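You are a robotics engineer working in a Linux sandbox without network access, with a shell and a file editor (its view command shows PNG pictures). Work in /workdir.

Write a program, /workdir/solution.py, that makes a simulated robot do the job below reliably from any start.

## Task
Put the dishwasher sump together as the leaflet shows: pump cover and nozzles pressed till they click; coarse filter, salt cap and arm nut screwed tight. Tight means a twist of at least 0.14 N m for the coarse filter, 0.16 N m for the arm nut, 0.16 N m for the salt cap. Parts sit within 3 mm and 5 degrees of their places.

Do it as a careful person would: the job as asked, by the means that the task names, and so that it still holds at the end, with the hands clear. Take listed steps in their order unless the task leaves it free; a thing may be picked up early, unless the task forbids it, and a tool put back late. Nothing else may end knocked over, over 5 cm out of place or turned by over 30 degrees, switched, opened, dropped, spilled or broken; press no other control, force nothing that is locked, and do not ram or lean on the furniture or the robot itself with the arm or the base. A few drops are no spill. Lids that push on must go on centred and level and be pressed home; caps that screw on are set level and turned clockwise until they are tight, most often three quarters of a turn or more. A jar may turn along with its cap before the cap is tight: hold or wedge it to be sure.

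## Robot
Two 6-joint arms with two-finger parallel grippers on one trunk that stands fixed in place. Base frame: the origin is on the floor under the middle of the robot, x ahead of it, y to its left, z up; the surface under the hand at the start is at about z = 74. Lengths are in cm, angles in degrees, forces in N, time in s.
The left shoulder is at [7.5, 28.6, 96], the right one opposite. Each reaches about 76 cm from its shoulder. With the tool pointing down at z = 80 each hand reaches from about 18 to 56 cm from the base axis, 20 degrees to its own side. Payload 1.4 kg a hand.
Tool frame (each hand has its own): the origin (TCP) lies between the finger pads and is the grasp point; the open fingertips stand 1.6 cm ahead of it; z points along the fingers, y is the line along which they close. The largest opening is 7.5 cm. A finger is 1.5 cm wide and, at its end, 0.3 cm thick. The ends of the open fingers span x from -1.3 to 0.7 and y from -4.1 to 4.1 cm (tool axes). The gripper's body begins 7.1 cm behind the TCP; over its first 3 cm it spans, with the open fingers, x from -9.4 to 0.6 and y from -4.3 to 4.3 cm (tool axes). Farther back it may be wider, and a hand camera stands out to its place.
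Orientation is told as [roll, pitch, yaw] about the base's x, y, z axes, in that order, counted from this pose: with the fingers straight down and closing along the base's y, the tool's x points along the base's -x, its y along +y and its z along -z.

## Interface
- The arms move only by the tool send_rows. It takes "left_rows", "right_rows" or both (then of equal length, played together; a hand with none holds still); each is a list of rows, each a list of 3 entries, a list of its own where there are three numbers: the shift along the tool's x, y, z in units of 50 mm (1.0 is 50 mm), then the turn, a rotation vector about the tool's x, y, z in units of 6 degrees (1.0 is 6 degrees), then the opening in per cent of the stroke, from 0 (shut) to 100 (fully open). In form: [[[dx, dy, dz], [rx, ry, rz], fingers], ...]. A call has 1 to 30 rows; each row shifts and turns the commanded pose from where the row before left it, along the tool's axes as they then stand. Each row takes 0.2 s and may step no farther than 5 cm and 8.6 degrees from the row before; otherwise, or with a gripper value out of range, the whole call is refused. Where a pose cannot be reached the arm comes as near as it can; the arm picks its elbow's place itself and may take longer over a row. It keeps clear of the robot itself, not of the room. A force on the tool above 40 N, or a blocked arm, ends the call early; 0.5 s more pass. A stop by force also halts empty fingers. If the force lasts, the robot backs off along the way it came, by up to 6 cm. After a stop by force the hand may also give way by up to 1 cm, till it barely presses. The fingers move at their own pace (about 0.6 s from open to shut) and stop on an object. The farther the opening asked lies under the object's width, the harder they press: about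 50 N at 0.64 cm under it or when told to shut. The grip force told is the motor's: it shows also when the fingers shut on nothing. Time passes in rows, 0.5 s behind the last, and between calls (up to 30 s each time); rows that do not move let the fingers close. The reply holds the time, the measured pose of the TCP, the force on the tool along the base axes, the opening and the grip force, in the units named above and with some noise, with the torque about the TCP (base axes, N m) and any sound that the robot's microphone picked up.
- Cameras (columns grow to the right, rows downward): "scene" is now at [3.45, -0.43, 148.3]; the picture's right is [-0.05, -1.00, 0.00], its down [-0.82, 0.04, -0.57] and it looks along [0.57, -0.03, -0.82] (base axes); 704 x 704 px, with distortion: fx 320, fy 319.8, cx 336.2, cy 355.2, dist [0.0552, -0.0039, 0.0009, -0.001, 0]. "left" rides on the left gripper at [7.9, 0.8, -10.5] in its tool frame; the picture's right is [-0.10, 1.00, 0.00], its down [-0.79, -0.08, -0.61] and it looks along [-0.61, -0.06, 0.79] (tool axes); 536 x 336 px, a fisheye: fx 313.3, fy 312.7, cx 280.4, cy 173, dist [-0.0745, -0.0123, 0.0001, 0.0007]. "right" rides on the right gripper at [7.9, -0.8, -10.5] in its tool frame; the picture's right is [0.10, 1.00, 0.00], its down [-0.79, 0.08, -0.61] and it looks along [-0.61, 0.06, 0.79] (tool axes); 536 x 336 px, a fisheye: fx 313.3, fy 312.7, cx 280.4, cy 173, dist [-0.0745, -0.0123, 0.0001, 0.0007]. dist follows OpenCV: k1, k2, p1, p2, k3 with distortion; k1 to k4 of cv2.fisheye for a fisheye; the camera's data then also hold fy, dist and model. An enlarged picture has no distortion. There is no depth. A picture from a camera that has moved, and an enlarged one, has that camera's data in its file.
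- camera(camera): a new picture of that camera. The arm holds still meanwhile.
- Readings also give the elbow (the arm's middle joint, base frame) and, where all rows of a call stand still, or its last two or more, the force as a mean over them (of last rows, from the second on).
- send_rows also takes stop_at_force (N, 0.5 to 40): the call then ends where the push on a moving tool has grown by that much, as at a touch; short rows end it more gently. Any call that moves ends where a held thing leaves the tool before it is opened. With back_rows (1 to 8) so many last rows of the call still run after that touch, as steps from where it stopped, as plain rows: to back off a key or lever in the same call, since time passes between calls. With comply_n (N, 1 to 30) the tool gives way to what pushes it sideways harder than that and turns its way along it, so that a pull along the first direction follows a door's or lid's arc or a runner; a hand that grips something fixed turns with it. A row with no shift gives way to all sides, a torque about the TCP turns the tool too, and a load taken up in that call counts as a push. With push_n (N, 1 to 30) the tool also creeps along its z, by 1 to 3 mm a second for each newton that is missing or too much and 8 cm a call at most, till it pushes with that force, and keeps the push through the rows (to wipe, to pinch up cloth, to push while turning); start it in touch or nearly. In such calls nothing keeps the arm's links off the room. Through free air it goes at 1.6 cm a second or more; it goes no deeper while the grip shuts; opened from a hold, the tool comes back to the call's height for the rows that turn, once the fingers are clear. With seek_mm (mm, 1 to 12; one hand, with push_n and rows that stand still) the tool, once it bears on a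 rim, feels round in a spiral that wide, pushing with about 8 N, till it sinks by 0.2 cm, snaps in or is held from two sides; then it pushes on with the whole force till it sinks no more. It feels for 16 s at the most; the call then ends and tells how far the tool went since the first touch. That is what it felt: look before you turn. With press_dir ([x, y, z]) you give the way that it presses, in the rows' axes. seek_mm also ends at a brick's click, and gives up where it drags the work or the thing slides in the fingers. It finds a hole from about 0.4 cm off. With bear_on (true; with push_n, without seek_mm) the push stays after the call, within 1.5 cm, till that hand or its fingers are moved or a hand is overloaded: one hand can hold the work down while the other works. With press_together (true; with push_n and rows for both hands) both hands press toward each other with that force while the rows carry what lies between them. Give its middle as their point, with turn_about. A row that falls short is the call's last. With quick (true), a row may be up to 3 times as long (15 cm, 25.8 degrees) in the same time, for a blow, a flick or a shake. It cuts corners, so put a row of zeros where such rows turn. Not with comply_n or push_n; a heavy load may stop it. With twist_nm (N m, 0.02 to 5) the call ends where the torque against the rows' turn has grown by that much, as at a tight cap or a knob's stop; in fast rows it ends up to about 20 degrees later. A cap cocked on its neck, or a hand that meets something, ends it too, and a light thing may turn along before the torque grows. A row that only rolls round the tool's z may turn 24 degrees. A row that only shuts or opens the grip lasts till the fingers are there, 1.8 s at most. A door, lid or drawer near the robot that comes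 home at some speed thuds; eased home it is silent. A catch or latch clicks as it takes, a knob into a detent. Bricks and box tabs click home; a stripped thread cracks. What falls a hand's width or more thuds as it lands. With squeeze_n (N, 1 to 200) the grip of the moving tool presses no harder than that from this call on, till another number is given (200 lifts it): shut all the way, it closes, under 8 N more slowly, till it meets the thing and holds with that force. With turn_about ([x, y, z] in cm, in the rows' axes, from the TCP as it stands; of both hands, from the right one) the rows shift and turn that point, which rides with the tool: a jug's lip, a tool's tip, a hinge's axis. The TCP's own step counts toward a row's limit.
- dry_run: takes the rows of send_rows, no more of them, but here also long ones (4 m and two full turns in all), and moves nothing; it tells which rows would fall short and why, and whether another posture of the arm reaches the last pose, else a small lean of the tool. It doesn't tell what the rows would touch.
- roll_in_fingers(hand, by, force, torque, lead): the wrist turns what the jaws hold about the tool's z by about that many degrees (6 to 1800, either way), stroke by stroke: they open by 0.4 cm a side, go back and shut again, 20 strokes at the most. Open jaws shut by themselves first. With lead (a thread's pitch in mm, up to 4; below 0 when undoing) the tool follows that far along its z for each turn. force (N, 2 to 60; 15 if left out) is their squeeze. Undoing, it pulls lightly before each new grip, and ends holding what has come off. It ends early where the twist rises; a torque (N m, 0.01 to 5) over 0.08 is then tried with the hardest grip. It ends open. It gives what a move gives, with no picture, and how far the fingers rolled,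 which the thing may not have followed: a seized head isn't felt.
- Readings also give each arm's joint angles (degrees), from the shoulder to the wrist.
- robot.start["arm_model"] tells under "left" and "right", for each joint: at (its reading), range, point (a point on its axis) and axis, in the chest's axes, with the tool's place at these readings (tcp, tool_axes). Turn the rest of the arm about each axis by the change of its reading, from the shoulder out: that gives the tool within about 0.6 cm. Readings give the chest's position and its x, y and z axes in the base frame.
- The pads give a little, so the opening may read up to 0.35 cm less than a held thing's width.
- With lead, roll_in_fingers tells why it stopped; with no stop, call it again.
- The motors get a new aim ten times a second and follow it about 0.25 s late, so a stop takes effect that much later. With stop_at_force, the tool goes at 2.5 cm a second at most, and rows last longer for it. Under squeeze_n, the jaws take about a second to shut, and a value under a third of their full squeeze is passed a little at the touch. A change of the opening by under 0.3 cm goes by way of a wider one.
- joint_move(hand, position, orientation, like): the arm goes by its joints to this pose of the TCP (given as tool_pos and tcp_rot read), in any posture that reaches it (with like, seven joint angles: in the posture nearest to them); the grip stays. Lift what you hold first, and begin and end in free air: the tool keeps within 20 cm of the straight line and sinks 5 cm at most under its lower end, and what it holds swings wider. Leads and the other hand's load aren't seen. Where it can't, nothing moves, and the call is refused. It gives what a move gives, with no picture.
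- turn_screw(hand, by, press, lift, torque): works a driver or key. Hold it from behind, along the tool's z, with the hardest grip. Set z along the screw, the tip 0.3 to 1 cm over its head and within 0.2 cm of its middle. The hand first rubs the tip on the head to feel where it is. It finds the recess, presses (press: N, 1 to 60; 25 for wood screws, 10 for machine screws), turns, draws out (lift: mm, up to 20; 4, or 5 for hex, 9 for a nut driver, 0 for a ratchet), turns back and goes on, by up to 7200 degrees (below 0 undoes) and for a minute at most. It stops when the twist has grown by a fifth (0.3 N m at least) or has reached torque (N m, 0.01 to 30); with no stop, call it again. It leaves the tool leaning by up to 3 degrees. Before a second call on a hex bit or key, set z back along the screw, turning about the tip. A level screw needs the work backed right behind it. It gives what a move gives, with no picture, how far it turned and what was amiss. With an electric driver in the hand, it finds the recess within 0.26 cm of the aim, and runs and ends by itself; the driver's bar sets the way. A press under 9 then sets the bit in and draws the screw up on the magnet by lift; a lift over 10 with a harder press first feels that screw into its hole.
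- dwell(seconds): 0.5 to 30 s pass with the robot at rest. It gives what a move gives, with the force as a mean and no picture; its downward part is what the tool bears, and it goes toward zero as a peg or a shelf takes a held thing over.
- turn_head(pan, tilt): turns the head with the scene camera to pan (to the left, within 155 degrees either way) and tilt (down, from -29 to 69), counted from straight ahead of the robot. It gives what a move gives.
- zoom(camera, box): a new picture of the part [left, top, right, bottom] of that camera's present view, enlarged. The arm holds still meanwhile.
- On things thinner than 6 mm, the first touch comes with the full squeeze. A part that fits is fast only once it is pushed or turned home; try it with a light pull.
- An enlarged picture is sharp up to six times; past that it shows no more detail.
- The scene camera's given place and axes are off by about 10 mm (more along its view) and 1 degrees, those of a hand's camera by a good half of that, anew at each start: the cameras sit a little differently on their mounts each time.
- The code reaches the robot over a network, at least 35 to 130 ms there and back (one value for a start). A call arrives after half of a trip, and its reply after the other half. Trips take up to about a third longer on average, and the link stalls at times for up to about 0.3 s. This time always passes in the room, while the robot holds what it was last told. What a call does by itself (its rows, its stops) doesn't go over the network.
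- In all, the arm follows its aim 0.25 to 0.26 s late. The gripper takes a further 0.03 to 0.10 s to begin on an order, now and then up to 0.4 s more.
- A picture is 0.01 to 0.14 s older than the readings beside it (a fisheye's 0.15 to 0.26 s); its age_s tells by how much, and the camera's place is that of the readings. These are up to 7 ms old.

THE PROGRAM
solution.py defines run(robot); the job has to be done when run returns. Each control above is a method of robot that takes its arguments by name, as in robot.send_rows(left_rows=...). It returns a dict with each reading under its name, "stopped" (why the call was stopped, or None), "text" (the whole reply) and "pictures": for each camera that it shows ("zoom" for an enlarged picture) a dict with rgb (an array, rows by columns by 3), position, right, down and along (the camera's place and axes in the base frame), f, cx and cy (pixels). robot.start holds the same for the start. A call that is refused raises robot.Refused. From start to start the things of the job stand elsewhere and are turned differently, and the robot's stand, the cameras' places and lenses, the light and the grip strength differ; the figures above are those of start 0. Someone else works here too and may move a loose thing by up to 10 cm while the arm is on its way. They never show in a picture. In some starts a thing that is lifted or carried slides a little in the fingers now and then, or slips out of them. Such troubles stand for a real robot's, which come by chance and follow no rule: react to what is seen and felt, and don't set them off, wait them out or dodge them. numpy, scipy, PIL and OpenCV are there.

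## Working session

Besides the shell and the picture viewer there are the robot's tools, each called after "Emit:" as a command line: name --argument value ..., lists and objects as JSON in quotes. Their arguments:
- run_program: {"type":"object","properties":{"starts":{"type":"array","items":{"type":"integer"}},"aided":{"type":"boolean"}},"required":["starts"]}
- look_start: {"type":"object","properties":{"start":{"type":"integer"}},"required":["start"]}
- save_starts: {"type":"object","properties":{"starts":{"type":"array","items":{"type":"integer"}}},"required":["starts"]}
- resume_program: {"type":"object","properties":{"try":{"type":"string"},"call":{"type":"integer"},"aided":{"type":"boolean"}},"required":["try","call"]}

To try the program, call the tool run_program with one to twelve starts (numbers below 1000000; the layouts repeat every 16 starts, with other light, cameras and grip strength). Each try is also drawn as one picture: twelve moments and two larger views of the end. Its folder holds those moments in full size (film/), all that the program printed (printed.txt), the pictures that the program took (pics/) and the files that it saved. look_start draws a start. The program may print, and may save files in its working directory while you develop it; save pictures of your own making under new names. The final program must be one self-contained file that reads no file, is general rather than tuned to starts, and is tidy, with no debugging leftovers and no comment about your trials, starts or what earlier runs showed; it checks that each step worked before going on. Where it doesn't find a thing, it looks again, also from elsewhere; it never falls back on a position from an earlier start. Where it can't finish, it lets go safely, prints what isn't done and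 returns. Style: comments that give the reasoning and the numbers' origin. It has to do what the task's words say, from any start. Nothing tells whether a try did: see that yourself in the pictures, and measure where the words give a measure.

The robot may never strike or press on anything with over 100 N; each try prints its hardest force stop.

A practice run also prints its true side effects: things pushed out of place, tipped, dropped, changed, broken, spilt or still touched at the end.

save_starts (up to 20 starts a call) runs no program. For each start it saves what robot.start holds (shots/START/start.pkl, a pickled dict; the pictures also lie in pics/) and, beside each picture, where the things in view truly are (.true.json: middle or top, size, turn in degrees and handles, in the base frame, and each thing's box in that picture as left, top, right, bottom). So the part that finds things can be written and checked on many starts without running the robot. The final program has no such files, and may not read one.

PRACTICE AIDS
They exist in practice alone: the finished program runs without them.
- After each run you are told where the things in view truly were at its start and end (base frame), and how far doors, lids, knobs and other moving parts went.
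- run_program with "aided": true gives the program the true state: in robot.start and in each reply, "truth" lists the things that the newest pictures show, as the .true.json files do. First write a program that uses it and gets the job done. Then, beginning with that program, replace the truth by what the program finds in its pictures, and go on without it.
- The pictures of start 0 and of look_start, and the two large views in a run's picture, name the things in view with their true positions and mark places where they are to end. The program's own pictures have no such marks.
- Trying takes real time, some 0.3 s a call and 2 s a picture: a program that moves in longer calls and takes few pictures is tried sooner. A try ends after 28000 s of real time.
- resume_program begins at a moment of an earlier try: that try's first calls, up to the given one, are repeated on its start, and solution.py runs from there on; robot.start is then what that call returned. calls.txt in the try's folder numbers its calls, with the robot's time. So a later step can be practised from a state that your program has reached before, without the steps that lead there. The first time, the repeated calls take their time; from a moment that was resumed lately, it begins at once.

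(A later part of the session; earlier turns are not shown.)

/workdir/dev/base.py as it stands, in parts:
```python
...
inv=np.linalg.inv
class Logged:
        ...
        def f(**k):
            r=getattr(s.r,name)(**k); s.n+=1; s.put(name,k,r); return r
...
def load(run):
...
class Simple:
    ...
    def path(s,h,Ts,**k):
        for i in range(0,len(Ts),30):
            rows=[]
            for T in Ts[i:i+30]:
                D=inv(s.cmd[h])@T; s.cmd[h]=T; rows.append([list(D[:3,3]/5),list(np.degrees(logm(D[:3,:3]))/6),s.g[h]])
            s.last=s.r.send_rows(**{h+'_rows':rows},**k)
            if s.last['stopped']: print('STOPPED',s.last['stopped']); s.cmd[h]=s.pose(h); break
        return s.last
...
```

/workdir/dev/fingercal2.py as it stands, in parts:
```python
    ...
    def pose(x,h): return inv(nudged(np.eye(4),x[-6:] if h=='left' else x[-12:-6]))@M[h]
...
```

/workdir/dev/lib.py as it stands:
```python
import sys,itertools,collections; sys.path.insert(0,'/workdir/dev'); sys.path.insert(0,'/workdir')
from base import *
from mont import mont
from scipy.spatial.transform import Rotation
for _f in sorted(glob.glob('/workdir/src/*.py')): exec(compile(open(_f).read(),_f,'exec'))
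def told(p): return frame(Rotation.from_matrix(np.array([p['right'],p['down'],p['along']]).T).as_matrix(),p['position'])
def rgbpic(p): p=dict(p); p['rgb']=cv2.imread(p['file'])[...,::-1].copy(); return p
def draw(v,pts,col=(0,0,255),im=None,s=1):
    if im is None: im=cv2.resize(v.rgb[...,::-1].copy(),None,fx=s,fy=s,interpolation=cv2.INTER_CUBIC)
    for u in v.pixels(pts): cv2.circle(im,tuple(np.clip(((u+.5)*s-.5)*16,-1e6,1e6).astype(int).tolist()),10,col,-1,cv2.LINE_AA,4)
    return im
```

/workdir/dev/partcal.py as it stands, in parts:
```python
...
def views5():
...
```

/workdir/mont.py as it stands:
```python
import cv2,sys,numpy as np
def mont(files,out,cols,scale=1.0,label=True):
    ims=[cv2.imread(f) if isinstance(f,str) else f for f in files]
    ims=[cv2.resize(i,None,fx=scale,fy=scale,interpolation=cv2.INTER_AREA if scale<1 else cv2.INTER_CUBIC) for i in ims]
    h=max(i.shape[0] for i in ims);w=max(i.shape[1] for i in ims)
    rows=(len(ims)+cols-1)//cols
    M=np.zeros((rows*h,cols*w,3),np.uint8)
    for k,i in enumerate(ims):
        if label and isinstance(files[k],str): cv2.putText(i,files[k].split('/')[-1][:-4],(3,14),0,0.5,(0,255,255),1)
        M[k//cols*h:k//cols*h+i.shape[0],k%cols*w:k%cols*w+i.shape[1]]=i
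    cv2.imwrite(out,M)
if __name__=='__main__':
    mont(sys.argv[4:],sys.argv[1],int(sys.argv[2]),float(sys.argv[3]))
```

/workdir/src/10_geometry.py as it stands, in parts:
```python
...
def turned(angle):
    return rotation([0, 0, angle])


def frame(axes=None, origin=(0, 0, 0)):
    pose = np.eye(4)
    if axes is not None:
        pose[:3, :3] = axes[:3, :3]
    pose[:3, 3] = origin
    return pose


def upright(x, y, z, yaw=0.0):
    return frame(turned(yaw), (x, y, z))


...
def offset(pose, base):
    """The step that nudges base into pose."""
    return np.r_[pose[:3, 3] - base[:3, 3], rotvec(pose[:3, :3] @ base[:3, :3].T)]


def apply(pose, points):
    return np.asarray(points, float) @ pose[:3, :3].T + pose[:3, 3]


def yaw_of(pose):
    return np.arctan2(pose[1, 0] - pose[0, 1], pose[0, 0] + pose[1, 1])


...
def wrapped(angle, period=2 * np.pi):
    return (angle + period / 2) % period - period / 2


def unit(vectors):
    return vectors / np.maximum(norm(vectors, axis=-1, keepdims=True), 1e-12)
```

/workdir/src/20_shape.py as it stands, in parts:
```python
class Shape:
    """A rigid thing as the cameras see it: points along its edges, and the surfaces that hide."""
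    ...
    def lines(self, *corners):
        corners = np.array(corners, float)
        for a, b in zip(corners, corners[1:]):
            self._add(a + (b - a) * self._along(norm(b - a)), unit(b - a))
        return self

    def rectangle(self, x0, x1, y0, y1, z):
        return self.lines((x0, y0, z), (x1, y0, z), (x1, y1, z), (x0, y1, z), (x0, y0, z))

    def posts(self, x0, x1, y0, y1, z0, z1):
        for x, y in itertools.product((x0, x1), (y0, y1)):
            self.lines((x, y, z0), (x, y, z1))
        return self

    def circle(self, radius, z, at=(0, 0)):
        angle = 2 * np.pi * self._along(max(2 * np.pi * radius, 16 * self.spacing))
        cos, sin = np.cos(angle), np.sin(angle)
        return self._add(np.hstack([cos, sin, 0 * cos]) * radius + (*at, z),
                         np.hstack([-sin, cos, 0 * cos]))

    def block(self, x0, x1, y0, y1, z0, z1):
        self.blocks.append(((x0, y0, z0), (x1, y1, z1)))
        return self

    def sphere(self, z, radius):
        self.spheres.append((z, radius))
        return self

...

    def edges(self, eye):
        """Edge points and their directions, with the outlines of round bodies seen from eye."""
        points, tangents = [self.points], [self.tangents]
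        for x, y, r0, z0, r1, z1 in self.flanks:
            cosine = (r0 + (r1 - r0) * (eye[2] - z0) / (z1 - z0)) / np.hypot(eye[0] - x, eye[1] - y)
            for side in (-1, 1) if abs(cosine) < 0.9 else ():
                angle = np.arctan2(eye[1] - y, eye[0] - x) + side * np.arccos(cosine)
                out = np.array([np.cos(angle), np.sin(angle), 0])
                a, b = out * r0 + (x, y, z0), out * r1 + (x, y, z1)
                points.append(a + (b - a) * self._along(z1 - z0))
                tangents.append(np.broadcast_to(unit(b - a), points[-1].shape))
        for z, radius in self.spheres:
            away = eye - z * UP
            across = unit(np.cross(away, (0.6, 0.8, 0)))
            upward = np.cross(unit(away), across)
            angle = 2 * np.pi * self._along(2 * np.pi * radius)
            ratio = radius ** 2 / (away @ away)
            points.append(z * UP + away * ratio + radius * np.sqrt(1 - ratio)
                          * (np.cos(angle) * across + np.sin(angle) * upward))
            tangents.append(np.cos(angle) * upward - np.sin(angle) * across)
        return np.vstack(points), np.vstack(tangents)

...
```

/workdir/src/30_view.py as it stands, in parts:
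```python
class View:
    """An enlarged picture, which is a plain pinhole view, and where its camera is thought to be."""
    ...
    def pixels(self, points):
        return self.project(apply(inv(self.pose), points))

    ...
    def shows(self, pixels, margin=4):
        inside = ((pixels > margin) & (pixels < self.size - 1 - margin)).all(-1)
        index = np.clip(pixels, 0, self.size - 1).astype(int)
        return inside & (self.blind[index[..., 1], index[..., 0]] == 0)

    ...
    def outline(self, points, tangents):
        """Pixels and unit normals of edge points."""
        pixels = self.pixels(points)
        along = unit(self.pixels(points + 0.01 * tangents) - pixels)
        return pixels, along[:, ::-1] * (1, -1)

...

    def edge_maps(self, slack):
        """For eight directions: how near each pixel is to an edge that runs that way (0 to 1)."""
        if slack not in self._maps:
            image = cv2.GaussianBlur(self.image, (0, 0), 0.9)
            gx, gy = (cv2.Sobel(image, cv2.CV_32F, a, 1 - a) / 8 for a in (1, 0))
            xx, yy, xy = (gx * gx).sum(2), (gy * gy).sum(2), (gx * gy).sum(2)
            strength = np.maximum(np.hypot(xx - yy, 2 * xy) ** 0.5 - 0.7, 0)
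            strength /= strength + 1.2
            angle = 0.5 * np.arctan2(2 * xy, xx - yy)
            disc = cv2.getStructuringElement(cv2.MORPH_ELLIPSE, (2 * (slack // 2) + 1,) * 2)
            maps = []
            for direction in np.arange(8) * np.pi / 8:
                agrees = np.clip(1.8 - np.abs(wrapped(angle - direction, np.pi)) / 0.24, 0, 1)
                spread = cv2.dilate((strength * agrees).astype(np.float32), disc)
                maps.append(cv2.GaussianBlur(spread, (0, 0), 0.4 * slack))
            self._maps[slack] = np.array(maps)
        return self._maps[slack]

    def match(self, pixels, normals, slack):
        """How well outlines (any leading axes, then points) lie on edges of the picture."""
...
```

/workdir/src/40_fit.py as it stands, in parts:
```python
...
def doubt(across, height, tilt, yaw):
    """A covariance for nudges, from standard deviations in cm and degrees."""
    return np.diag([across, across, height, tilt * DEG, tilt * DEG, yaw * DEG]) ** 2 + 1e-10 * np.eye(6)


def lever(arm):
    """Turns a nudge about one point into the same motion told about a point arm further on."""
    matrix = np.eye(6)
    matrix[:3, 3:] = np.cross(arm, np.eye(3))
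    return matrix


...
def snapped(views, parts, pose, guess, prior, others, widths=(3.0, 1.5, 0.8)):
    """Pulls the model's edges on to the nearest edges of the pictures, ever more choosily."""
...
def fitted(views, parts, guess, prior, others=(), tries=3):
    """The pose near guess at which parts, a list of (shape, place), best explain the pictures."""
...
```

View /workdir/tmp/a.png

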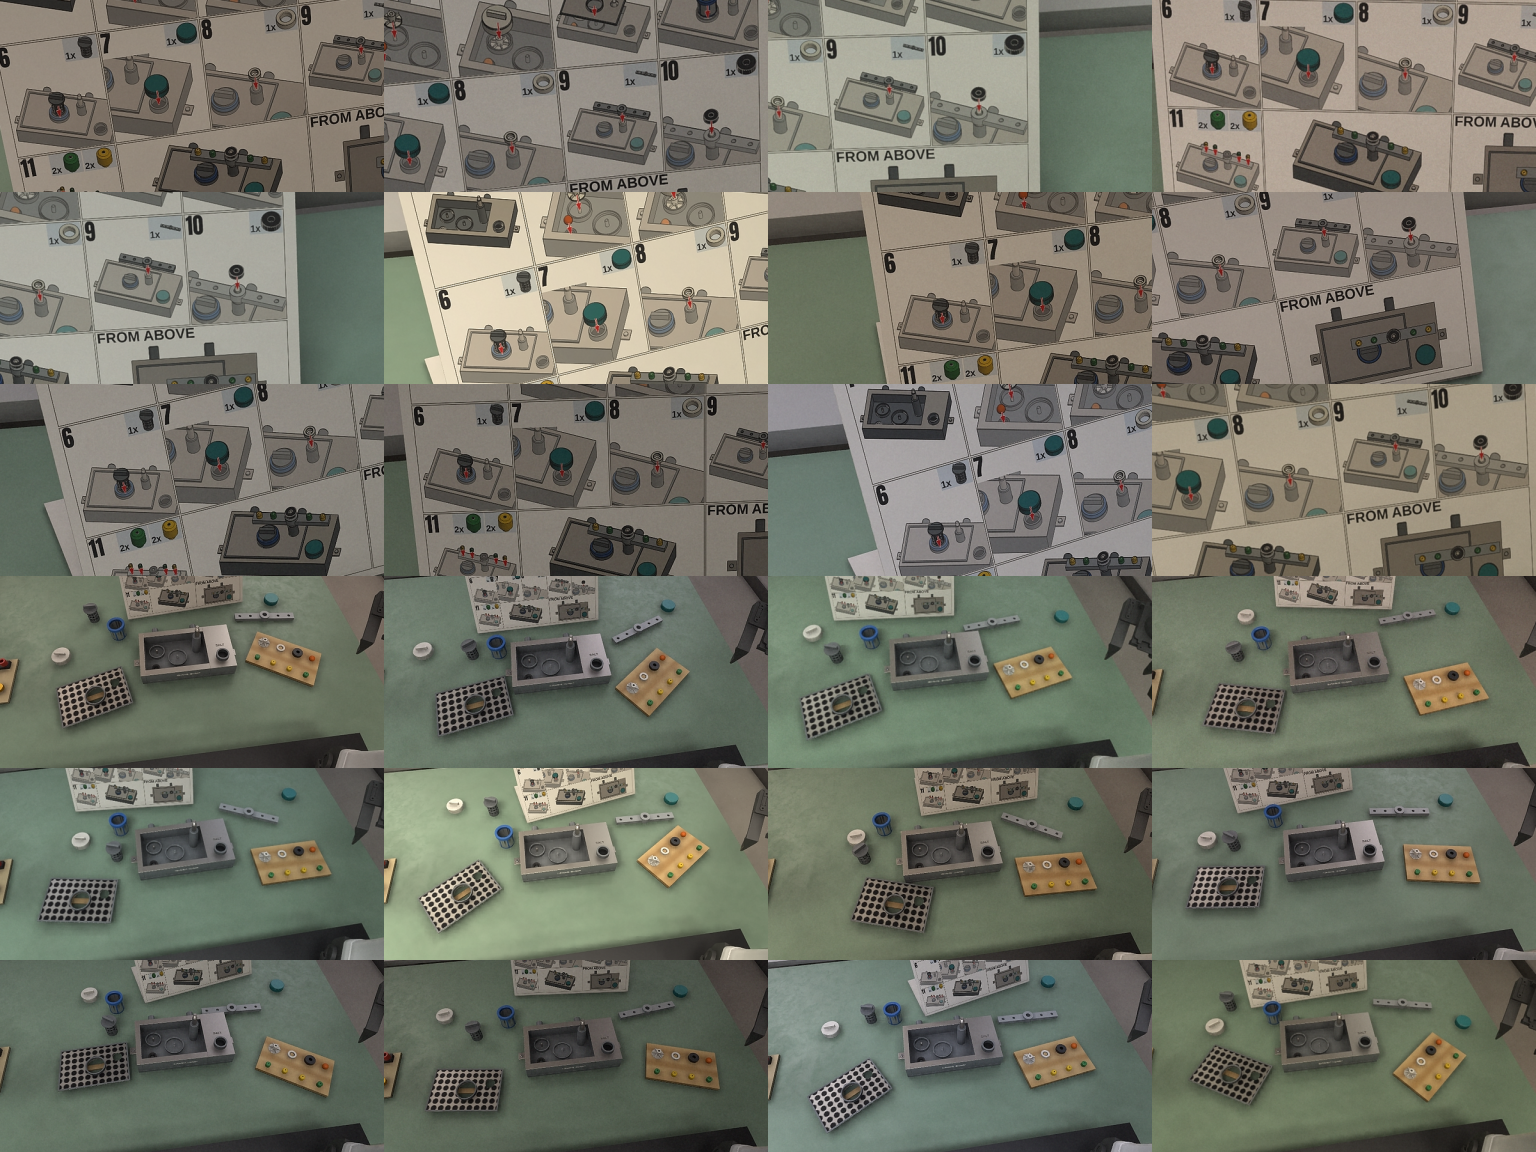

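```bash
cd /workdir && cat > src/50_kit.py <<'E'


# ----------------------------------------------------------------------------------------------
# The kit. Its sizes were measured by fitting these same models to close pictures from many sides.
# Every thing has its origin in the middle of its foot, z up and x along its length or its rib.
# ----------------------------------------------------------------------------------------------
TABLE = 74.0

# Places on the sump, whose x points to the salt neck's end and whose y points away from the robot.
FLOOR, DECK = 1.0, 5.0
BALL_SEAT, PUMP, STUD = (-9.75, -3.6), (-9.05, 2.2), (-2.75, -0.5)
SPINDLE, NECK = (3.55, 1.8), (10.55, -4.0)
INNER_HOLE, OUTER_HOLE = 4.7, 8.4    # from the middle of the nozzle arm


def sump_shape():
    shape = Shape(0.3).box(14.25, 7.8, 0, DECK, solid=False).block(-14.25, 14.25, -7.8, 7.8, 0, FLOOR)
    shape.rectangle(-12.75, 6.25, -6, 6, DECK).rectangle(-12.75, 6.25, -6, 6, FLOOR)
    shape.block(-14.25, -12.75, -7.8, 7.8, 0, DECK).block(6.25, 14.25, -7.8, 7.8, 0, DECK)
    shape.block(-14.25, 14.25, -7.8, -6, 0, DECK).block(-14.25, 14.25, 6, 7.8, 0, DECK)
    for at, outer, inner, foot, top in ((PUMP, 2.483, 2.137, FLOOR, 2.15), (STUD, 2.98, 2.53, FLOOR, 1.75),
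                                        (BALL_SEAT, 1.24, 0.52, FLOOR, 1.78), (NECK, 1.934, 1.467, DECK, 6.4)):
        shape.lathe([(outer, foot), (outer, top), (inner, top), (inner, foot)], at, faint=(0, 3))
    shape.lathe([(0.232, FLOOR), (0.232, 2.6), (0, 2.6)], PUMP, faint=(0,))
    shape.lathe([(0.276, FLOOR), (0.276, 2.63), (0, 2.63)], STUD, faint=(0,))
    return shape.lathe([(1.31, FLOOR), (1.31, 8.7), (0.688, 8.7), (0.688, 11.6), (0.496, 11.6),
                        (0.496, 12.89), (0, 12.89)], SPINDLE, faint=(4,))


def sieve_shape():
    shape = Shape(0.25).block(-10.1, 10.1, -6.6, 6.6, 0, 0.1)
    shape.rectangle(-10.1, 10.1, -6.6, 6.6, 0.3).rectangle(-9.73, 9.73, -6.23, 6.23, 0.3)
    shape.lathe([(2.96, 0.15), (2.96, 1.2), (2.557, 1.2), (2.557, 0.15)], (0.5, -0.5), faint=(0, 3))
    return shape.circle(1.342, 0.15, (6.8, 1.8))


def nozzle_arm_shape():
    shape = Shape(0.15).box(10.2, 1.227, 0.13, 1.34)
    for x in (-OUTER_HOLE, -INNER_HOLE, INNER_HOLE, OUTER_HOLE):
        shape.circle(0.434, 1.34, (x, 0))
    return shape.lathe([(1.67, 0.13), (1.67, 2), (0.713, 2), (0.713, 0)], faint=(0, 3))


def nozzle_shape():
    return Shape(0.07).lathe([(0, 0), (0.4, 0), (0.4, 0.7), (0.75, 0.7), (0.75, 1.8), (0.554, 2.03),
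                              (0.159, 2.03), (0, 2.03)], faint=(2,))


# width: between the pads; lowest: how far down on the thing the fingertips may come;
# yaws: the ways that the fingers may lean, in the thing's frame (None: any way).
Grip = collections.namedtuple("Grip", "width lowest yaws", defaults=(None,))
RIB_ENDS, RIB_SIDES = (-np.pi / 2, np.pi / 2), (0, np.pi)


@dataclasses.dataclass(eq=False)
class Thing:
    name: str
    shape: Shape
    colour: tuple              # as View.tints gives it
    paint: tuple               # radius and height of a circle on which that colour shows
    period: float = 0.0        # the turn after which it looks the same again (0: it is round)
    grips: tuple = ()
    pose: np.ndarray = None

    @property
    def model(self):
        return self.shape, self.pose

    @property
    def centre(self):
        return apply(self.pose, self.shape.middle)


def make_kit():
    lathe = lambda spacing, profile, *faint: Shape(spacing).lathe(profile, faint=faint)
    things = [
        Thing("sump", sump_shape(), (0, 0, 0), (6.9, DECK), 2 * np.pi),
        Thing("peg board", Shape(0.3).box(10.5, 6.2, 0, 1.3), (0, 0, 0), (5.5, 1.3), np.pi),
        Thing("valve ball", Shape(0.08).sphere(0.9, 0.9), (0, 0, 0), (0.4, 1.1), 0, (Grip(1.8, 0.4),)),
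        Thing("pump impeller",
              lathe(0.1, [(1.8, 0), (1.8, 0.3), (0.698, 0.3), (0.698, 2), (0.319, 2), (0.319, 0)], 2, 5),
              (0, 0, 0), (1.2, 0.5), 0, (Grip(1.4, 1.25),)),
        Thing("pump cover", lathe(0.15, [(2.88, 0.16), (2.88, 1.93), (0, 1.93)]).box(1.783, 0.271, 1.93, 3.1),
              (0, 0, 0), (2.3, 1.93), np.pi, (Grip(3.6, 2.1, RIB_ENDS), Grip(5.8, 0.5))),
        Thing("flat sieve", sieve_shape(), (0, 0, 0), (5, 0.15), 2 * np.pi, (Grip(5.9, 0.35),)),
        Thing("fine filter",
              lathe(0.15, [(2.41, 0.2), (2.41, 5.08), (2.8, 5.08), (2.8, 6), (2.2, 6), (2, 5.82), (2, 0)], 1, 6),
              (0, 0, 0), (2.5, 6), 0, (Grip(5.6, 5.3),)),
        Thing("coarse filter",
              lathe(0.15, [(1.83, 0.13), (1.83, 5.83), (2.4, 5.83), (2.4, 6.07), (0, 6.07)], 1)
              .box(2.138, 0.392, 6.07, 7.3),
              (0, 0, 0), (1.6, 6.07), np.pi, (Grip(4.3, 6.3, RIB_ENDS), Grip(0.8, 6.3, RIB_SIDES), Grip(3.66, 3.0))),
        Thing("salt cap", lathe(0.12, [(2.42, 0.05), (2.42, 1.4), (2.238, 1.8), (0, 1.8)]),
              (0, 0, 0), (1.7, 1.8), 0, (Grip(4.85, 0.4),)),
        Thing("thrust ring", lathe(0.1, [(1.3, 0.05), (1.3, 0.8), (0.729, 0.8), (0.729, 0)], 3),
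              (0, 0, 0), (1.03, 0.8), 0, (Grip(2.55, 0.15),)),
        Thing("nozzle arm", nozzle_arm_shape(), (0, 0, 0), (1.2, 2), np.pi, (Grip(3.25, 1.45),)),
        Thing("arm nut", lathe(0.1, [(1.5, 0.3), (1.5, 1.5), (0.53, 1.5), (0.53, 0)], 3),
              (0, 0, 0), (1.0, 1.5), 0, (Grip(3.0, 0.35),))]
    for name in ("yellow nozzle 1", "yellow nozzle 2", "green nozzle 1", "green nozzle 2"):
        things.append(Thing(name, nozzle_shape(), (0, 0, 0), (0.5, 1.7), 0, (Grip(1.5, 0.9),)))
    return {thing.name: thing for thing in things}
E
python3 - <<'E'
import re
p='/workdir/src/20_shape.py'; s=open(p).read()
s=s.replace('''    def posts(self, x0, x1, y0, y1, z0, z1):
        for x, y in itertools.product((x0, x1), (y0, y1)):
            self.lines((x, y, z0), (x, y, z1))
        return self
''','''    def box(self, x, y, z0, z1, solid=True):
        """A centred box that reaches x and y to either side, with its twelve edges."""
        for corner in itertools.product((-x, x), (-y, y)):
            self.lines((*corner, z0), (*corner, z1))
        self.rectangle(-x, x, -y, y, z0).rectangle(-x, x, -y, y, z1)
        return self.block(-x, x, -y, y, z0, z1) if solid else self
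''')
s=s.replace('''    def edges(self, eye):''','''    @functools.cached_property
    def hull(self):
        """Up to about 120 points that mark out the room that the thing takes."""
        balls = [z * UP + radius * np.vstack([np.eye(3), -np.eye(3)]) for z, radius in self.spheres]
        return np.vstack([self.points[::len(self.points) // 120 + 1], *balls])

    @functools.cached_property
    def middle(self):
        return UP * self.hull[:, 2].max() / 2

    def distance(self, points):
        """How far points (any leading axes) are from the surface; below zero inside a block."""
        nearest = np.full(points.shape[:-1], np.inf)
        for low, high in self.blocks:
            out = np.maximum(low - points, points - high)
            nearest = np.minimum(nearest, norm(np.maximum(out, 0), axis=-1) + np.minimum(out.max(-1), 0))
        for x, y, r0, z0, r1, z1 in self.bands:
            r, z = np.hypot(points[..., 0] - x, points[..., 1] - y) - r0, points[..., 2] - z0
            share = np.clip((r * (r1 - r0) + z * (z1 - z0)) / ((r1 - r0) ** 2 + (z1 - z0) ** 2), 0, 1)
            nearest = np.minimum(nearest, np.hypot(r - share * (r1 - r0), z - share * (z1 - z0)))
        for z, radius in self.spheres:
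            nearest = np.minimum(nearest, norm(points - z * UP, axis=-1) - radius)
        return nearest

    def edges(self, eye):''')
open(p,'w').write(s)
p='/workdir/src/30_view.py'; s=open(p).read()
s=s.replace('''    def edge_maps(self, slack):''','''    @functools.cached_property
    def tints(self):
        """Brightness, redness and blueness as logarithms, counted from those of the table's mat.

        The mat fills most of a wide picture, and dividing by it takes out light and colour cast."""
        red, green, blue = cv2.split(np.log(cv2.GaussianBlur(self.rgb.astype(np.float32), (0, 0), 1) + 8))
        tints = cv2.merge([green, red - green, blue - green])
        return tints - np.median(tints[self.size // 4:-self.size // 4:4, ::4], axis=(0, 1))

    def tints_at(self, points):
        index = np.clip(np.round(self.pixels(points)), 0, self.size - 1).astype(int)
        return self.tints[index[..., 1], index[..., 0]]

    def edge_maps(self, slack):''')
open(p,'w').write(s)
p='/workdir/dev/lib.py'; s=open(p).read().replace('itertools,collections','itertools,collections,functools,dataclasses'); open(p,'w').write(s)
E
cat > tmp/c.py <<'E'
import sys; sys.path.insert(0,'/workdir/dev')
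from lib import *
K=make_kit(); C=collections.defaultdict(list)
for i in range(12):
    L=load(f'runs/009_start{i}'); Z=[r['pictures']['zoom'] for n,name,k,r in L if name=='zoom']; T={}
    for n,name,k,r in L:
        for t in r.get('truth',[]): T[t['name']]=t
    V=[View(rgbpic(p),told(p)) for p in Z[1:4]]
    things=[(K.get(n) or K.get(n+' 1'),upright(*t['centre'][:2],t['foot_top_z'][0],t['yaw']*DEG)) for n,t in T.items() if (K.get(n) or K.get(n+' 1'))]
    G=frame(None,V[0].pose[:3,3]); f=fitted([V[2],V[0],V[1]],[(k.shape,inv(G)@p) for k,p in things],G,doubt(1.2,1.2,1,1)); M=f.pose@inv(G)
    print(i,round(f.quality,2),offset(f.pose,G)*[1,1,1,57,57,57],[round(v.f) for v in V])
    for k,p in things:
        v=V[0] if p[1,3]<0 else V[1]; a=np.arange(12)*np.pi/6
        C[k.name].append(np.median(v.tints_at(apply(M@p,np.c_[np.cos(a)*k.paint[0],np.sin(a)*k.paint[0],0*a+k.paint[1]])),0))
for n in C: print(n,len(C[n]),np.median(C[n],0),np.std(C[n],0))
E
python3 tmp/c.py
```

```text
0 0.83 [ 1.11  0.38 -0.66 -1.14 -0.39 -1.28] [994, 1065, 456]
1 0.82 [-0.63  0.62  0.7   0.91  0.84 -0.09] [993, 1061, 455]
2 0.78 [0.51 0.74 0.56 1.76 0.69 0.41] [995, 1060, 456]
3 0.81 [-1.02 -0.56  0.54 -0.46  0.58 -0.13] [994, 1059, 456]
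4 0.78 [ 0.66 -0.54  0.21 -1.    0.4   0.78] [995, 1063, 455]
5 0.81 [ 0.6  -0.65 -0.82 -0.08  0.52 -0.01] [996, 1062, 455]
6 0.81 [-1.35  0.1   0.65 -0.33 -0.08 -0.2 ] [992, 1063, 456]
7 0.82 [-0.23  0.6   1.25 -0.5   0.5   0.23] [992, 1061, 456]
8 0.81 [-0.65 -0.54  0.09  0.11 -0.38 -0.68] [994, 1059, 456]
9 0.81 [ 0.1  -1.03 -0.83 -0.38  0.96 -0.64] [994, 1062, 456]
10 0.82 [ 0.15 -0.13  0.19 -0.7   1.04  0.19] [995, 1063, 456]
11 0.82 [ 0.97 -0.3   0.61  0.97  0.49  0.41] [1000, 1063, 456]
pump impeller 12 [0.11 0.15 0.07] [0.07 0.01 0.01]
valve ball 12 [-0.29  0.8  -0.66] [0.05 0.01 0.02]
flat sieve 12 [-0.6   0.16  0.09] [0.11 0.01 0.01]
fine filter 12 [-0.27 -0.34  0.6 ] [0.02 0.02 0.01]
thrust ring 12 [0.51 0.15 0.09] [0.02 0.01 0.01]
nozzle arm 12 [0.18 0.11 0.15] [0.04 0.01 0.01]
pump cover 12 [0.43 0.14 0.09] [0.02 0.01 0.01]
coarse filter 12 [-0.28  0.1   0.15] [0.05 0.01 0.01]
arm nut 12 [-0.67  0.13  0.16] [0.09 0.01 0.01]
yellow nozzle 1 12 [ 0.3   0.31 -1.03] [0.04 0.01 0.07]
green nozzle 1 12 [-0.07 -0.44 -0.34] [0.04 0.03 0.02]
salt cap 12 [-0.03 -0.42  0.15] [0.06 0.11 0.01]
peg board 12 [ 0.13  0.31 -0.21] [0.02 0.01 0.01]
```

```bash
cd /workdir && python3 - <<'E'
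p='/workdir/src/50_kit.py'; s=open(p).read()
cols=["(-0.2, 0.13, 0.11)","(0.13, 0.31, -0.21)","(-0.29, 0.8, -0.66)","(0.11, 0.15, 0.07)","(0.43, 0.14, 0.09)","(-0.4, 0.16, 0.09)","(-0.27, -0.34, 0.6)","(-0.28, 0.1, 0.15)","(-0.03, -0.42, 0.15)","(0.51, 0.15, 0.09)","(0.18, 0.11, 0.15)","(-0.67, 0.13, 0.16)","colour"]
for c in cols: s=s.replace("(0, 0, 0)",c,1)
s=s.replace('''    for name in ("yellow nozzle 1", "yellow nozzle 2", "green nozzle 1", "green nozzle 2"):
        things.append(Thing(name, nozzle_shape(), colour, (0.5, 1.7), 0, (Grip(1.5, 0.9),)))''','''    for name, colour in (("yellow", (0.3, 0.31, -1.03)), ("green", (-0.07, -0.44, -0.34))):
        things += [Thing(f"{name} nozzle {number}", nozzle_shape(), colour, (0.5, 1.7), 0, (Grip(1.5, 0.9),))
                   for number in (1, 2)]''')
open(p,'w').write(s)
E
cat > src/60_search.py <<'E'


# ----------------------------------------------------------------------------------------------
# Finding things with the scene camera.
# ----------------------------------------------------------------------------------------------
def zoomed(robot, camera, lens, points):
    """An enlarged picture that holds the points, which are given in the camera's frame."""
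    off_axis = np.arctan2(norm(points[:, :2], axis=1), points[:, 2])
    radius = np.tan(np.minimum(off_axis, 1.2)) if camera == "scene" else off_axis
    pixels = unit(points[:, :2]) * lens["f"] * radius[:, None] + (lens["cx"], lens["cy"])
    size = np.array(lens["rgb"].shape[1::-1])
    half = max(np.ptp(pixels, axis=0).max(), size[0] / 6) / 2    # sharp up to six times
    half = np.minimum(half, size / 2)
    middle = np.clip((pixels.min(0) + pixels.max(0)) / 2, half, size - half)
    box = [int(round(side)) for side in (*(middle - half), *(middle + half))]
    return robot.zoom(camera=camera, box=box)["pictures"]["zoom"]


def told_pose(picture):
    axes = np.array([picture["right"], picture["down"], picture["along"]]).T
    return frame(Rotation.from_matrix(axes).as_matrix(), picture["position"])


def corners_of(region):
    return np.array([(x, y, TABLE) for x in region[:2] for y in region[2:]], float)


def likeness(view, thing, points):
    """How like the thing's colour the picture is at these points (0 to 1, over the last axis)."""
    leeway = 0.06 + 0.2 * norm(thing.colour[1:])
    miss = (view.tints_at(points) - thing.colour) / (0.4, leeway, leeway)
    return np.exp(-0.5 * (miss ** 2).sum(-1)).mean(-1)


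def searched(view, thing, rest, spots, others):
    """Tries the thing, lying as rest, on all spots and turned every way; gives (score, pose)s."""
    shape, standing = thing.shape, rest[2, 2] > 0.9
    radius, height = thing.paint if standing else (min(thing.paint[0], shape.middle[2] / 2), shape.middle[2])
    angle = np.arange(12) * np.pi / 6
    paint = np.c_[radius * np.cos(angle), radius * np.sin(angle), 0 * angle] + apply(rest, height * UP)
    colour = likeness(view, thing, spots[:, None] + paint)
    spots = spots[np.argsort(-colour)[:min(4000, (colour > 0.25).sum())]]
    period = thing.period if abs(rest[2, 2]) > 0.9 else 2 * np.pi
    reach = norm(apply(rest, shape.hull)[:, :2], axis=1).max()
    random, tried = np.random.default_rng(0), []
    tiles = np.floor(spots[:, :2] / 12) @ (1, 100)    # within a tile the same edges show
    for tile, yaw in itertools.product(np.unique(tiles), np.arange(0, period + 1e-6, 0.6 / reach)):
        here = spots[tiles == tile]
        points, tangents = view.edges([(shape, upright(*here[0], yaw) @ rest)])
        if len(points) < 12:
            continue
        some = random.permutation(len(points))[:70]
        normals = view.outline(points[some], tangents[some])[1]
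        scores = view.match(view.pixels(points[some] + (here - here[0])[:, None]), normals, 5 if reach > 5 else 3)
        tried += [(scores[index], upright(*here[index], yaw)) for index in np.argsort(-scores)[:40]]
    tried.sort(key=lambda entry: -entry[0])
    found = []
    while tried and len(found) < 5:
        spot = tried[0][1]
        tried = [(score, other) for score, other in tried if norm(other[:2, 3] - spot[:2, 3]) > 0.8
                 or abs(wrapped(yaw_of(other) - yaw_of(spot), period or 1)) > 0.5]
        fit = snapped([view], [(shape, rest)], spot, spot, doubt(0.4, 0.02, 0.2, 6), others)
        colour = likeness(view, thing, apply(fit.pose, paint))
        found.append((fit.quality * min(1, 0.4 + colour) * min(1, fit.count / 40), fit.pose @ rest))
    return sorted(found, key=lambda entry: -entry[0])
E
cat > tmp/c.py <<'E'
import sys; sys.path.insert(0,'/workdir/dev')
from lib import *
def grid(r,s,z): return np.array([(x,y,z) for x in np.arange(r[0],r[1],s) for y in np.arange(r[2],r[3],s)])
R=collections.defaultdict(list)
for i in range(12):
    K=make_kit()
    L=load(f'runs/009_start{i}'); Z=[r['pictures']['zoom'] for n,name,k,r in L if name=='zoom']; T=[]
    for n,name,k,r in L: T+=r.get('truth',[])
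    V=[View(rgbpic(p),told(p)) for p in Z[:4]]; t=time.time()
    F=searched(V[3],K['sump'],np.eye(4),grid((35,65,-25,10),.6,74),[]); G=F[0][1]; t1=time.time()-t
    Lv=lever(G[:3,3]-V[0].pose[:3,3]); f=fitted([V[0]],[(K['sump'].shape,np.eye(4))],G,doubt(.3,.3,1.2,1)+np.pad(np.outer(*[1.5*unit(G[:3,3]-V[0].pose[:3,3])]*2),(0,3)))
    W=upright(*G[:2,3],74,yaw_of(f.pose)); fix=W@inv(f.pose); K['sump'].pose=W
    for v in V: v.pose=fix@v.pose
    print(i,np.array([a for a,b in F]),round(f.quality,2),W[:2,3],round(yaw_of(W)/DEG),round(t1,1),end=' ')
    E=[]
    for n in ['peg board','flat sieve','fine filter','coarse filter']+list(K):
        k=K[n]
        if k.pose is not None: continue
        left=n in('pump cover','flat sieve','fine filter','coarse filter'); tt=[x for x in T if n.startswith(x['name'])]; t=time.time()
        S=grid((24,82,-4,42) if left else (26,82,-62,-12),.5 if n in('peg board','flat sieve','nozzle arm') else .25,tt[0]['foot_top_z'][0])
        if n.endswith('2'): S=S[norm(S-K[n[:-1]+'1'].pose[:3,3],axis=1)>1.4]
        F=searched(V[2 if left else 1],k,np.eye(4),S,[o.model for o in K.values() if o.pose is not None]); k.pose=F[0][1]
        x=min(tt,key=lambda x:norm(k.pose[:2,3]-x['centre'][:2])); E.append((n,k.pose[:2,3],x['centre'][:2]))
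        sec=[a for a,b in F if norm(b[:2,3]-k.pose[:2,3])>1.5]
        R[n].append((F[0][0],max(sec+[0]),wrapped(yaw_of(k.pose)-x['yaw']*DEG,k.period or 1e-9)/DEG,time.time()-t))
    A=np.array([e[1] for e in E]);B=np.array([e[2] for e in E]); a=A@[1,1j]; b=B@[1,1j]; c=np.polyfit(a,b,1); print('off',(B-A).mean(0),'scale %.4f yaw %.1f res %.2f'%(abs(c[0]),np.angle(c[0])/DEG,np.abs(np.polyval(c,a)-b).max()))
    pickle.dump({n:k.pose for n,k in K.items()},open(f'tmp/lay{i}.pkl','wb'))
for n in R: r=np.array(R[n]); print(n,r.min(0),r.max(0))
E
python3 tmp/c.py
```

```text
0 [0.89 0.89 0.89 0.89 0.89] 0.92 [50.42 -9.36] -91 20.7 off [-0.99  2.13] scale 1.0043 yaw 1.1 res 0.28
1 [0.88 0.88 0.88 0.88 0.88] 0.92 [47.35 -5.59] -90 14.0 off [ 1.17 -0.21] scale 1.0421 yaw 0.9 res 21.71
2 [0.83 0.83 0.83 0.83 0.57] 0.91 [48.66 -4.  ] -90 14.5 off [ 0.3  -2.93] scale 0.9969 yaw -0.8 res 4.51
3 [0.84 0.84 0.84 0.84 0.84] 0.92 [47.39 -8.53] -90 14.7 off [1.74 1.28] scale 1.0036 yaw -0.0 res 0.24
4 [0.86 0.86 0.86 0.86 0.86] 0.92 [49.32 -8.46] -89 18.4 off [-0.45  1.23] scale 1.0025 yaw -0.9 res 0.16
5 [0.78 0.78 0.78 0.78 0.78] 0.92 [48.29 -7.91] -90 14.6 off [0.84 0.65] scale 1.0028 yaw -0.1 res 0.09
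6 [0.78 0.77 0.77 0.77 0.77] 0.92 [48.32 -7.81] -90 16.6 off [0.84 0.54] scale 1.0037 yaw 0.0 res 0.25
7 [0.77 0.77 0.77 0.77 0.77] 0.91 [48.82 -7.2 ] -90 15.8 off [ 0.2  -0.05] scale 1.0022 yaw -0.4 res 0.12
8 [0.84 0.84 0.83 0.57 0.56] 0.92 [49.05 -8.3 ] -91 17.9 off [0.25 1.04] scale 1.0042 yaw 0.4 res 0.27
9 [0.72 0.72 0.72 0.72 0.71] 0.92 [46.95 -9.13] -91 17.2 off [2.32 1.84] scale 1.0026 yaw 0.5 res 0.17
10 [0.86 0.86 0.86 0.86 0.86] 0.92 [47.6 -8.1] -90 15.7 off [1.44 0.83] scale 1.0023 yaw -0.3 res 0.14
11 [0.85 0.84 0.84 0.84 0.84] 0.91 [49.57 -6.06] -89 17.0 off [-0.57 -1.18] scale 1.0025 yaw -0.6 res 0.15
peg board [ 0.89  0.   -1.44  1.49] [1.   0.74 0.89 2.41]
flat sieve [  0.5    0.   -12.26   5.04] [  0.73   0.67 179.84   9.26]
fine filter [ 0.82  0.   -0.    0.29] [0.89 0.31 0.   0.5 ]
coarse filter [ 0.62  0.45 -2.1   0.73] [0.71 0.61 4.06 1.12]
valve ball [ 0.96  0.   -0.    0.24] [0.99 0.   0.   0.41]
pump impeller [ 0.8   0.5  -0.    0.23] [0.85 0.67 0.   0.38]
pump cover [ 0.83  0.   -3.24  0.8 ] [0.9  0.58 0.49 1.39]
salt cap [ 0.54  0.   -0.    0.18] [0.69 0.47 0.   0.36]
thrust ring [ 0.87  0.55 -0.    0.24] [0.91 0.72 0.   0.38]
nozzle arm [ 0.9   0.3  -0.97  2.21] [0.93 0.62 1.23 3.83]
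arm nut [ 0.81  0.   -0.    0.18] [0.88 0.57 0.   0.34]
yellow nozzle 1 [ 0.8   0.79 -0.    0.23] [0.94 0.93 0.   0.41]
yellow nozzle 2 [ 0.79  0.   -0.    0.18] [0.93 0.   0.   0.3 ]
green nozzle 1 [ 0.81  0.79 -0.    0.27] [0.92 0.91 0.   0.36]
green nozzle 2 [ 0.79  0.   -0.    0.16] [0.91 0.   0.   0.34]
```

```bash
cd /workdir && python3 - <<'E'
p='/workdir/src/60_search.py'; s=open(p).read()
s=s[:s.index('def likeness')]+'''def likeness(view, thing, points):
    """How like the thing's colour the picture is at these points (0 to 1, over the last axis)."""
    miss = view.tints_at(points) - thing.colour
    leeway = 0.06 + 0.3 * norm(thing.colour[1:])    # a glint pales a strong colour
    hue = np.exp(-0.5 * (miss[..., 1:] ** 2).sum(-1) / leeway ** 2).mean(-1)
    return hue * np.exp(-0.5 * (miss[..., 0].mean(-1) / 0.35) ** 2)


def searched(view, thing, rest, spots, others):
    """Tries the thing, lying as rest, on all spots and turned every way; gives (score, pose)s."""
    shape, standing = thing.shape, rest[2, 2] > 0.9
    radius, height = thing.paint if standing else (min(thing.paint[0], shape.middle[2] / 2), shape.middle[2])
    angle = np.arange(20) * np.pi / 10
    paint = np.c_[radius * np.cos(angle), radius * np.sin(angle), 0 * angle] + apply(rest, height * UP)
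    colour = likeness(view, thing, spots[:, None] + paint)
    spots = spots[np.argsort(-colour)[:min(2500, (colour > max(0.25, 0.6 * colour.max())).sum())]]
    period = thing.period if abs(rest[2, 2]) > 0.9 else 2 * np.pi
    reach = norm(apply(rest, shape.hull)[:, :2], axis=1).max()
    if reach > 5:
        # A long thing must show its colour all along its border: the sieve's holes alone have
        # enough edges to match any outline.
        top = shape.hull[np.abs(shape.hull[:, 2] - height) < 0.7]
        paint = apply(rest, top - 0.5 * np.sign(top) * (1, 1, 0))
    random, tried = np.random.default_rng(0), []
    tiles = np.floor(spots[:, :2] / (12 + 3 * reach)) @ (1, 100)    # within a tile the same edges show
    for tile, yaw in itertools.product(np.unique(tiles), np.arange(0, period + 1e-6, 0.6 / reach)):
        here = spots[tiles == tile]
        colour = likeness(view, thing, here[:, None] + paint[::len(paint) // 25 + 1] @ turned(-yaw))
        here, colour = here[colour > 0.4], colour[colour > 0.4]
        if not len(here):
            continue
        points, tangents = view.edges([(shape, upright(*here[0], yaw) @ rest)])
        if len(points) < 12:
            continue
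        some = random.permutation(len(points))[:70]
        normals = view.outline(points[some], tangents[some])[1]
        pixels = view.pixels(points[some] + (here - here[0])[:, None])
        scores = view.match(pixels, normals, 5 if reach > 5 else 3) * colour ** 0.5
        tried += [(scores[index], *here[index], yaw) for index in np.argsort(-scores)[:40]]
    tried, found = np.array(sorted(tried, reverse=True)), []
    while len(tried) and len(found) < 5:
        spot, apart = upright(*tried[0, 1:]), tried - tried[0]
        tried = tried[(norm(apart[:, 1:3], axis=1) > 0.8 + 0.1 * reach)
                      | (np.abs(wrapped(apart[:, 4], period or 1)) > 0.5)]
        fit = snapped([view], [(shape, rest)], spot, spot, doubt(0.4, 0.02, 0.2, 6), others)
        colour = likeness(view, thing, apply(fit.pose, paint))
        found.append((fit.quality * colour ** 0.5 * min(1, fit.count / 40), fit.pose @ rest))
    return sorted(found, key=lambda entry: -entry[0])
'''
open(p,'w').write(s)
p='/workdir/src/50_kit.py'; s=open(p).read().replace("(1.2, 2), np.pi","(1.05, 1.9), np.pi"); open(p,'w').write(s)
p='/workdir/tmp/c.py'; s=open(p).read().replace("k.pose[:2,3])>1.5]","k.pose[:2,3])>1.5 or abs(wrapped(yaw_of(b)-yaw_of(k.pose),k.period or 1))>.6]"); open(p,'w').write(s)
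E
python3 tmp/c.py
```

```text
0 [0.86 0.57 0.54 0.49 0.39] 0.92 [50.42 -9.36] -91 4.4 off [-0.99  2.11] scale 1.0031 yaw 1.1 res 0.15
1 [0.85 0.58 0.55 0.49 0.39] 0.92 [47.35 -5.59] -90 5.0 off [ 1.78 -1.7 ] scale 1.0032 yaw -0.1 res 0.10
2 [0.8  0.42 0.41 0.39 0.39] 0.91 [48.66 -4.  ] -90 4.5 off [ 0.3  -2.93] scale 0.9971 yaw -0.8 res 4.51
3 [0.79 0.54 0.42 0.4  0.38] 0.92 [47.39 -8.53] -90 4.5 off [1.74 1.26] scale 1.0025 yaw 0.0 res 0.11
4 [0.82 0.57 0.54 0.54 0.41] 0.92 [49.32 -8.46] -89 6.2 off [-0.45  1.23] scale 1.0025 yaw -0.9 res 0.16
5 [0.76 0.54 0.53 0.52 0.42] 0.92 [48.29 -7.92] -90 5.1 off [0.84 0.65] scale 1.0027 yaw -0.1 res 0.08
6 [0.75 0.54 0.53 0.41 0.37] 0.92 [48.32 -7.81] -90 6.1 off [0.83 0.52] scale 1.0026 yaw 0.1 res 0.09
7 [0.75 0.54 0.51 0.44 0.43] 0.91 [48.82 -7.19] -90 3.8 off [ 0.2  -0.06] scale 1.0022 yaw -0.4 res 0.12
8 [0.79 0.56 0.53 0.5  0.4 ] 0.92 [49.05 -8.3 ] -91 5.3 off [0.26 1.02] scale 1.0029 yaw 0.4 res 0.24
9 [0.68 0.52 0.51 0.43 0.39] 0.92 [46.95 -9.13] -91 3.3 off [2.32 1.84] scale 1.0025 yaw 0.5 res 0.17
10 [0.81 0.58 0.53 0.4  0.39] 0.92 [47.6 -8.1] -90 4.8 off [1.44 0.82] scale 1.0023 yaw -0.3 res 0.14
11 [0.81 0.55 0.53 0.44 0.4 ] 0.91 [49.57 -6.06] -89 7.0 off [-0.57 -1.18] scale 1.0025 yaw -0.6 res 0.15
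peg board [ 0.88  0.47 -1.43  0.41] [0.98 0.6  0.89 0.72]
flat sieve [ 0.64  0.54 -1.48  1.44] [  0.82   0.74 179.79   2.99]
fine filter [ 0.82  0.   -0.    0.3 ] [0.88 0.   0.   0.47]
coarse filter [ 0.64  0.51 -3.72  0.56] [0.71 0.64 2.01 0.93]
valve ball [ 0.95  0.   -0.    0.25] [0.98 0.   0.   0.47]
pump impeller [ 0.79  0.43 -0.    0.27] [0.84 0.67 0.   0.47]
pump cover [  0.75   0.69 -18.59   0.3 ] [0.88 0.75 1.61 1.09]
salt cap [ 0.53  0.   -0.    0.17] [0.66 0.   0.   0.32]
thrust ring [ 0.86  0.3  -0.    0.21] [0.91 0.57 0.   0.46]
nozzle arm [ 0.84  0.52 -0.97  0.68] [0.9  0.61 1.23 1.48]
arm nut [ 0.79  0.   -0.    0.2 ] [0.87 0.4  0.   0.34]
yellow nozzle 1 [ 0.8   0.78 -0.    0.17] [0.89 0.89 0.   0.36]
yellow nozzle 2 [ 0.78  0.   -0.    0.15] [0.89 0.   0.   0.29]
green nozzle 1 [ 0.8   0.77 -0.    0.18] [0.89 0.87 0.   0.32]
green nozzle 2 [ 0.77  0.   -0.    0.15] [0.87 0.   0.   0.25]
```

```bash
cd /workdir && cat > tmp/d.py <<'E'
import sys; sys.path.insert(0,'/workdir/dev')
from lib import *
from partcal import views5
K=make_kit(); ims=[]
G=upright(38.2,20.3,75.4,-104*DEG)
for v in views5():
    c=apply(inv(v.pose),G[:3,3])
    if c[2]>5 and v.f/c[2]>11 and v.shows(v.pixels(apply(G,K['flat sieve'].shape.points))).mean()>.3: ims.append(v.rgb[...,::-1].copy()); print(v.n)
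ims=ims[:4]
for i in (2,1):
    im=cv2.imread(sorted(glob.glob(f'runs/009_start{i}/pics/*zoom.png'))[2]); ims.append(cv2.resize(im[290:690,130:530],(536,536),interpolation=cv2.INTER_CUBIC))
mont(ims,'tmp/a.png',3)
for n,p in pickle.load(open('tmp/lay2.pkl','rb')).items(): print(n,p[:3,3],round(yaw_of(p)/DEG))
E
python3 tmp/d.py
```

```text
29
80
104
105
108
112
116
117
145
sump [48.66 -4.   74.  ] -90
peg board [ 41.92 -32.99  74.  ] 102
valve ball [ 46.03 -40.3   75.1 ] 0
pump impeller [ 42.88 -25.42  75.3 ] 0
pump cover [64.83 35.65 73.99] 118
flat sieve [37.57 24.66 75.36] -73
fine filter [59.07 16.49 74.01] 0
coarse filter [54. 27. 74.] 69
salt cap [ 62.89 -50.73  74.  ] 0
thrust ring [ 43.98 -30.69  75.3 ] 0
nozzle arm [ 62.48 -24.73  74.  ] 97
arm nut [ 45.06 -35.78  75.3 ] 0
yellow nozzle 1 [ 38.55 -36.26  74.6 ] 0
yellow nozzle 2 [ 37.53 -31.38  74.6 ] 0
green nozzle 1 [ 39.58 -41.14  74.6 ] 0
green nozzle 2 [ 36.49 -26.5   74.6 ] 0
```

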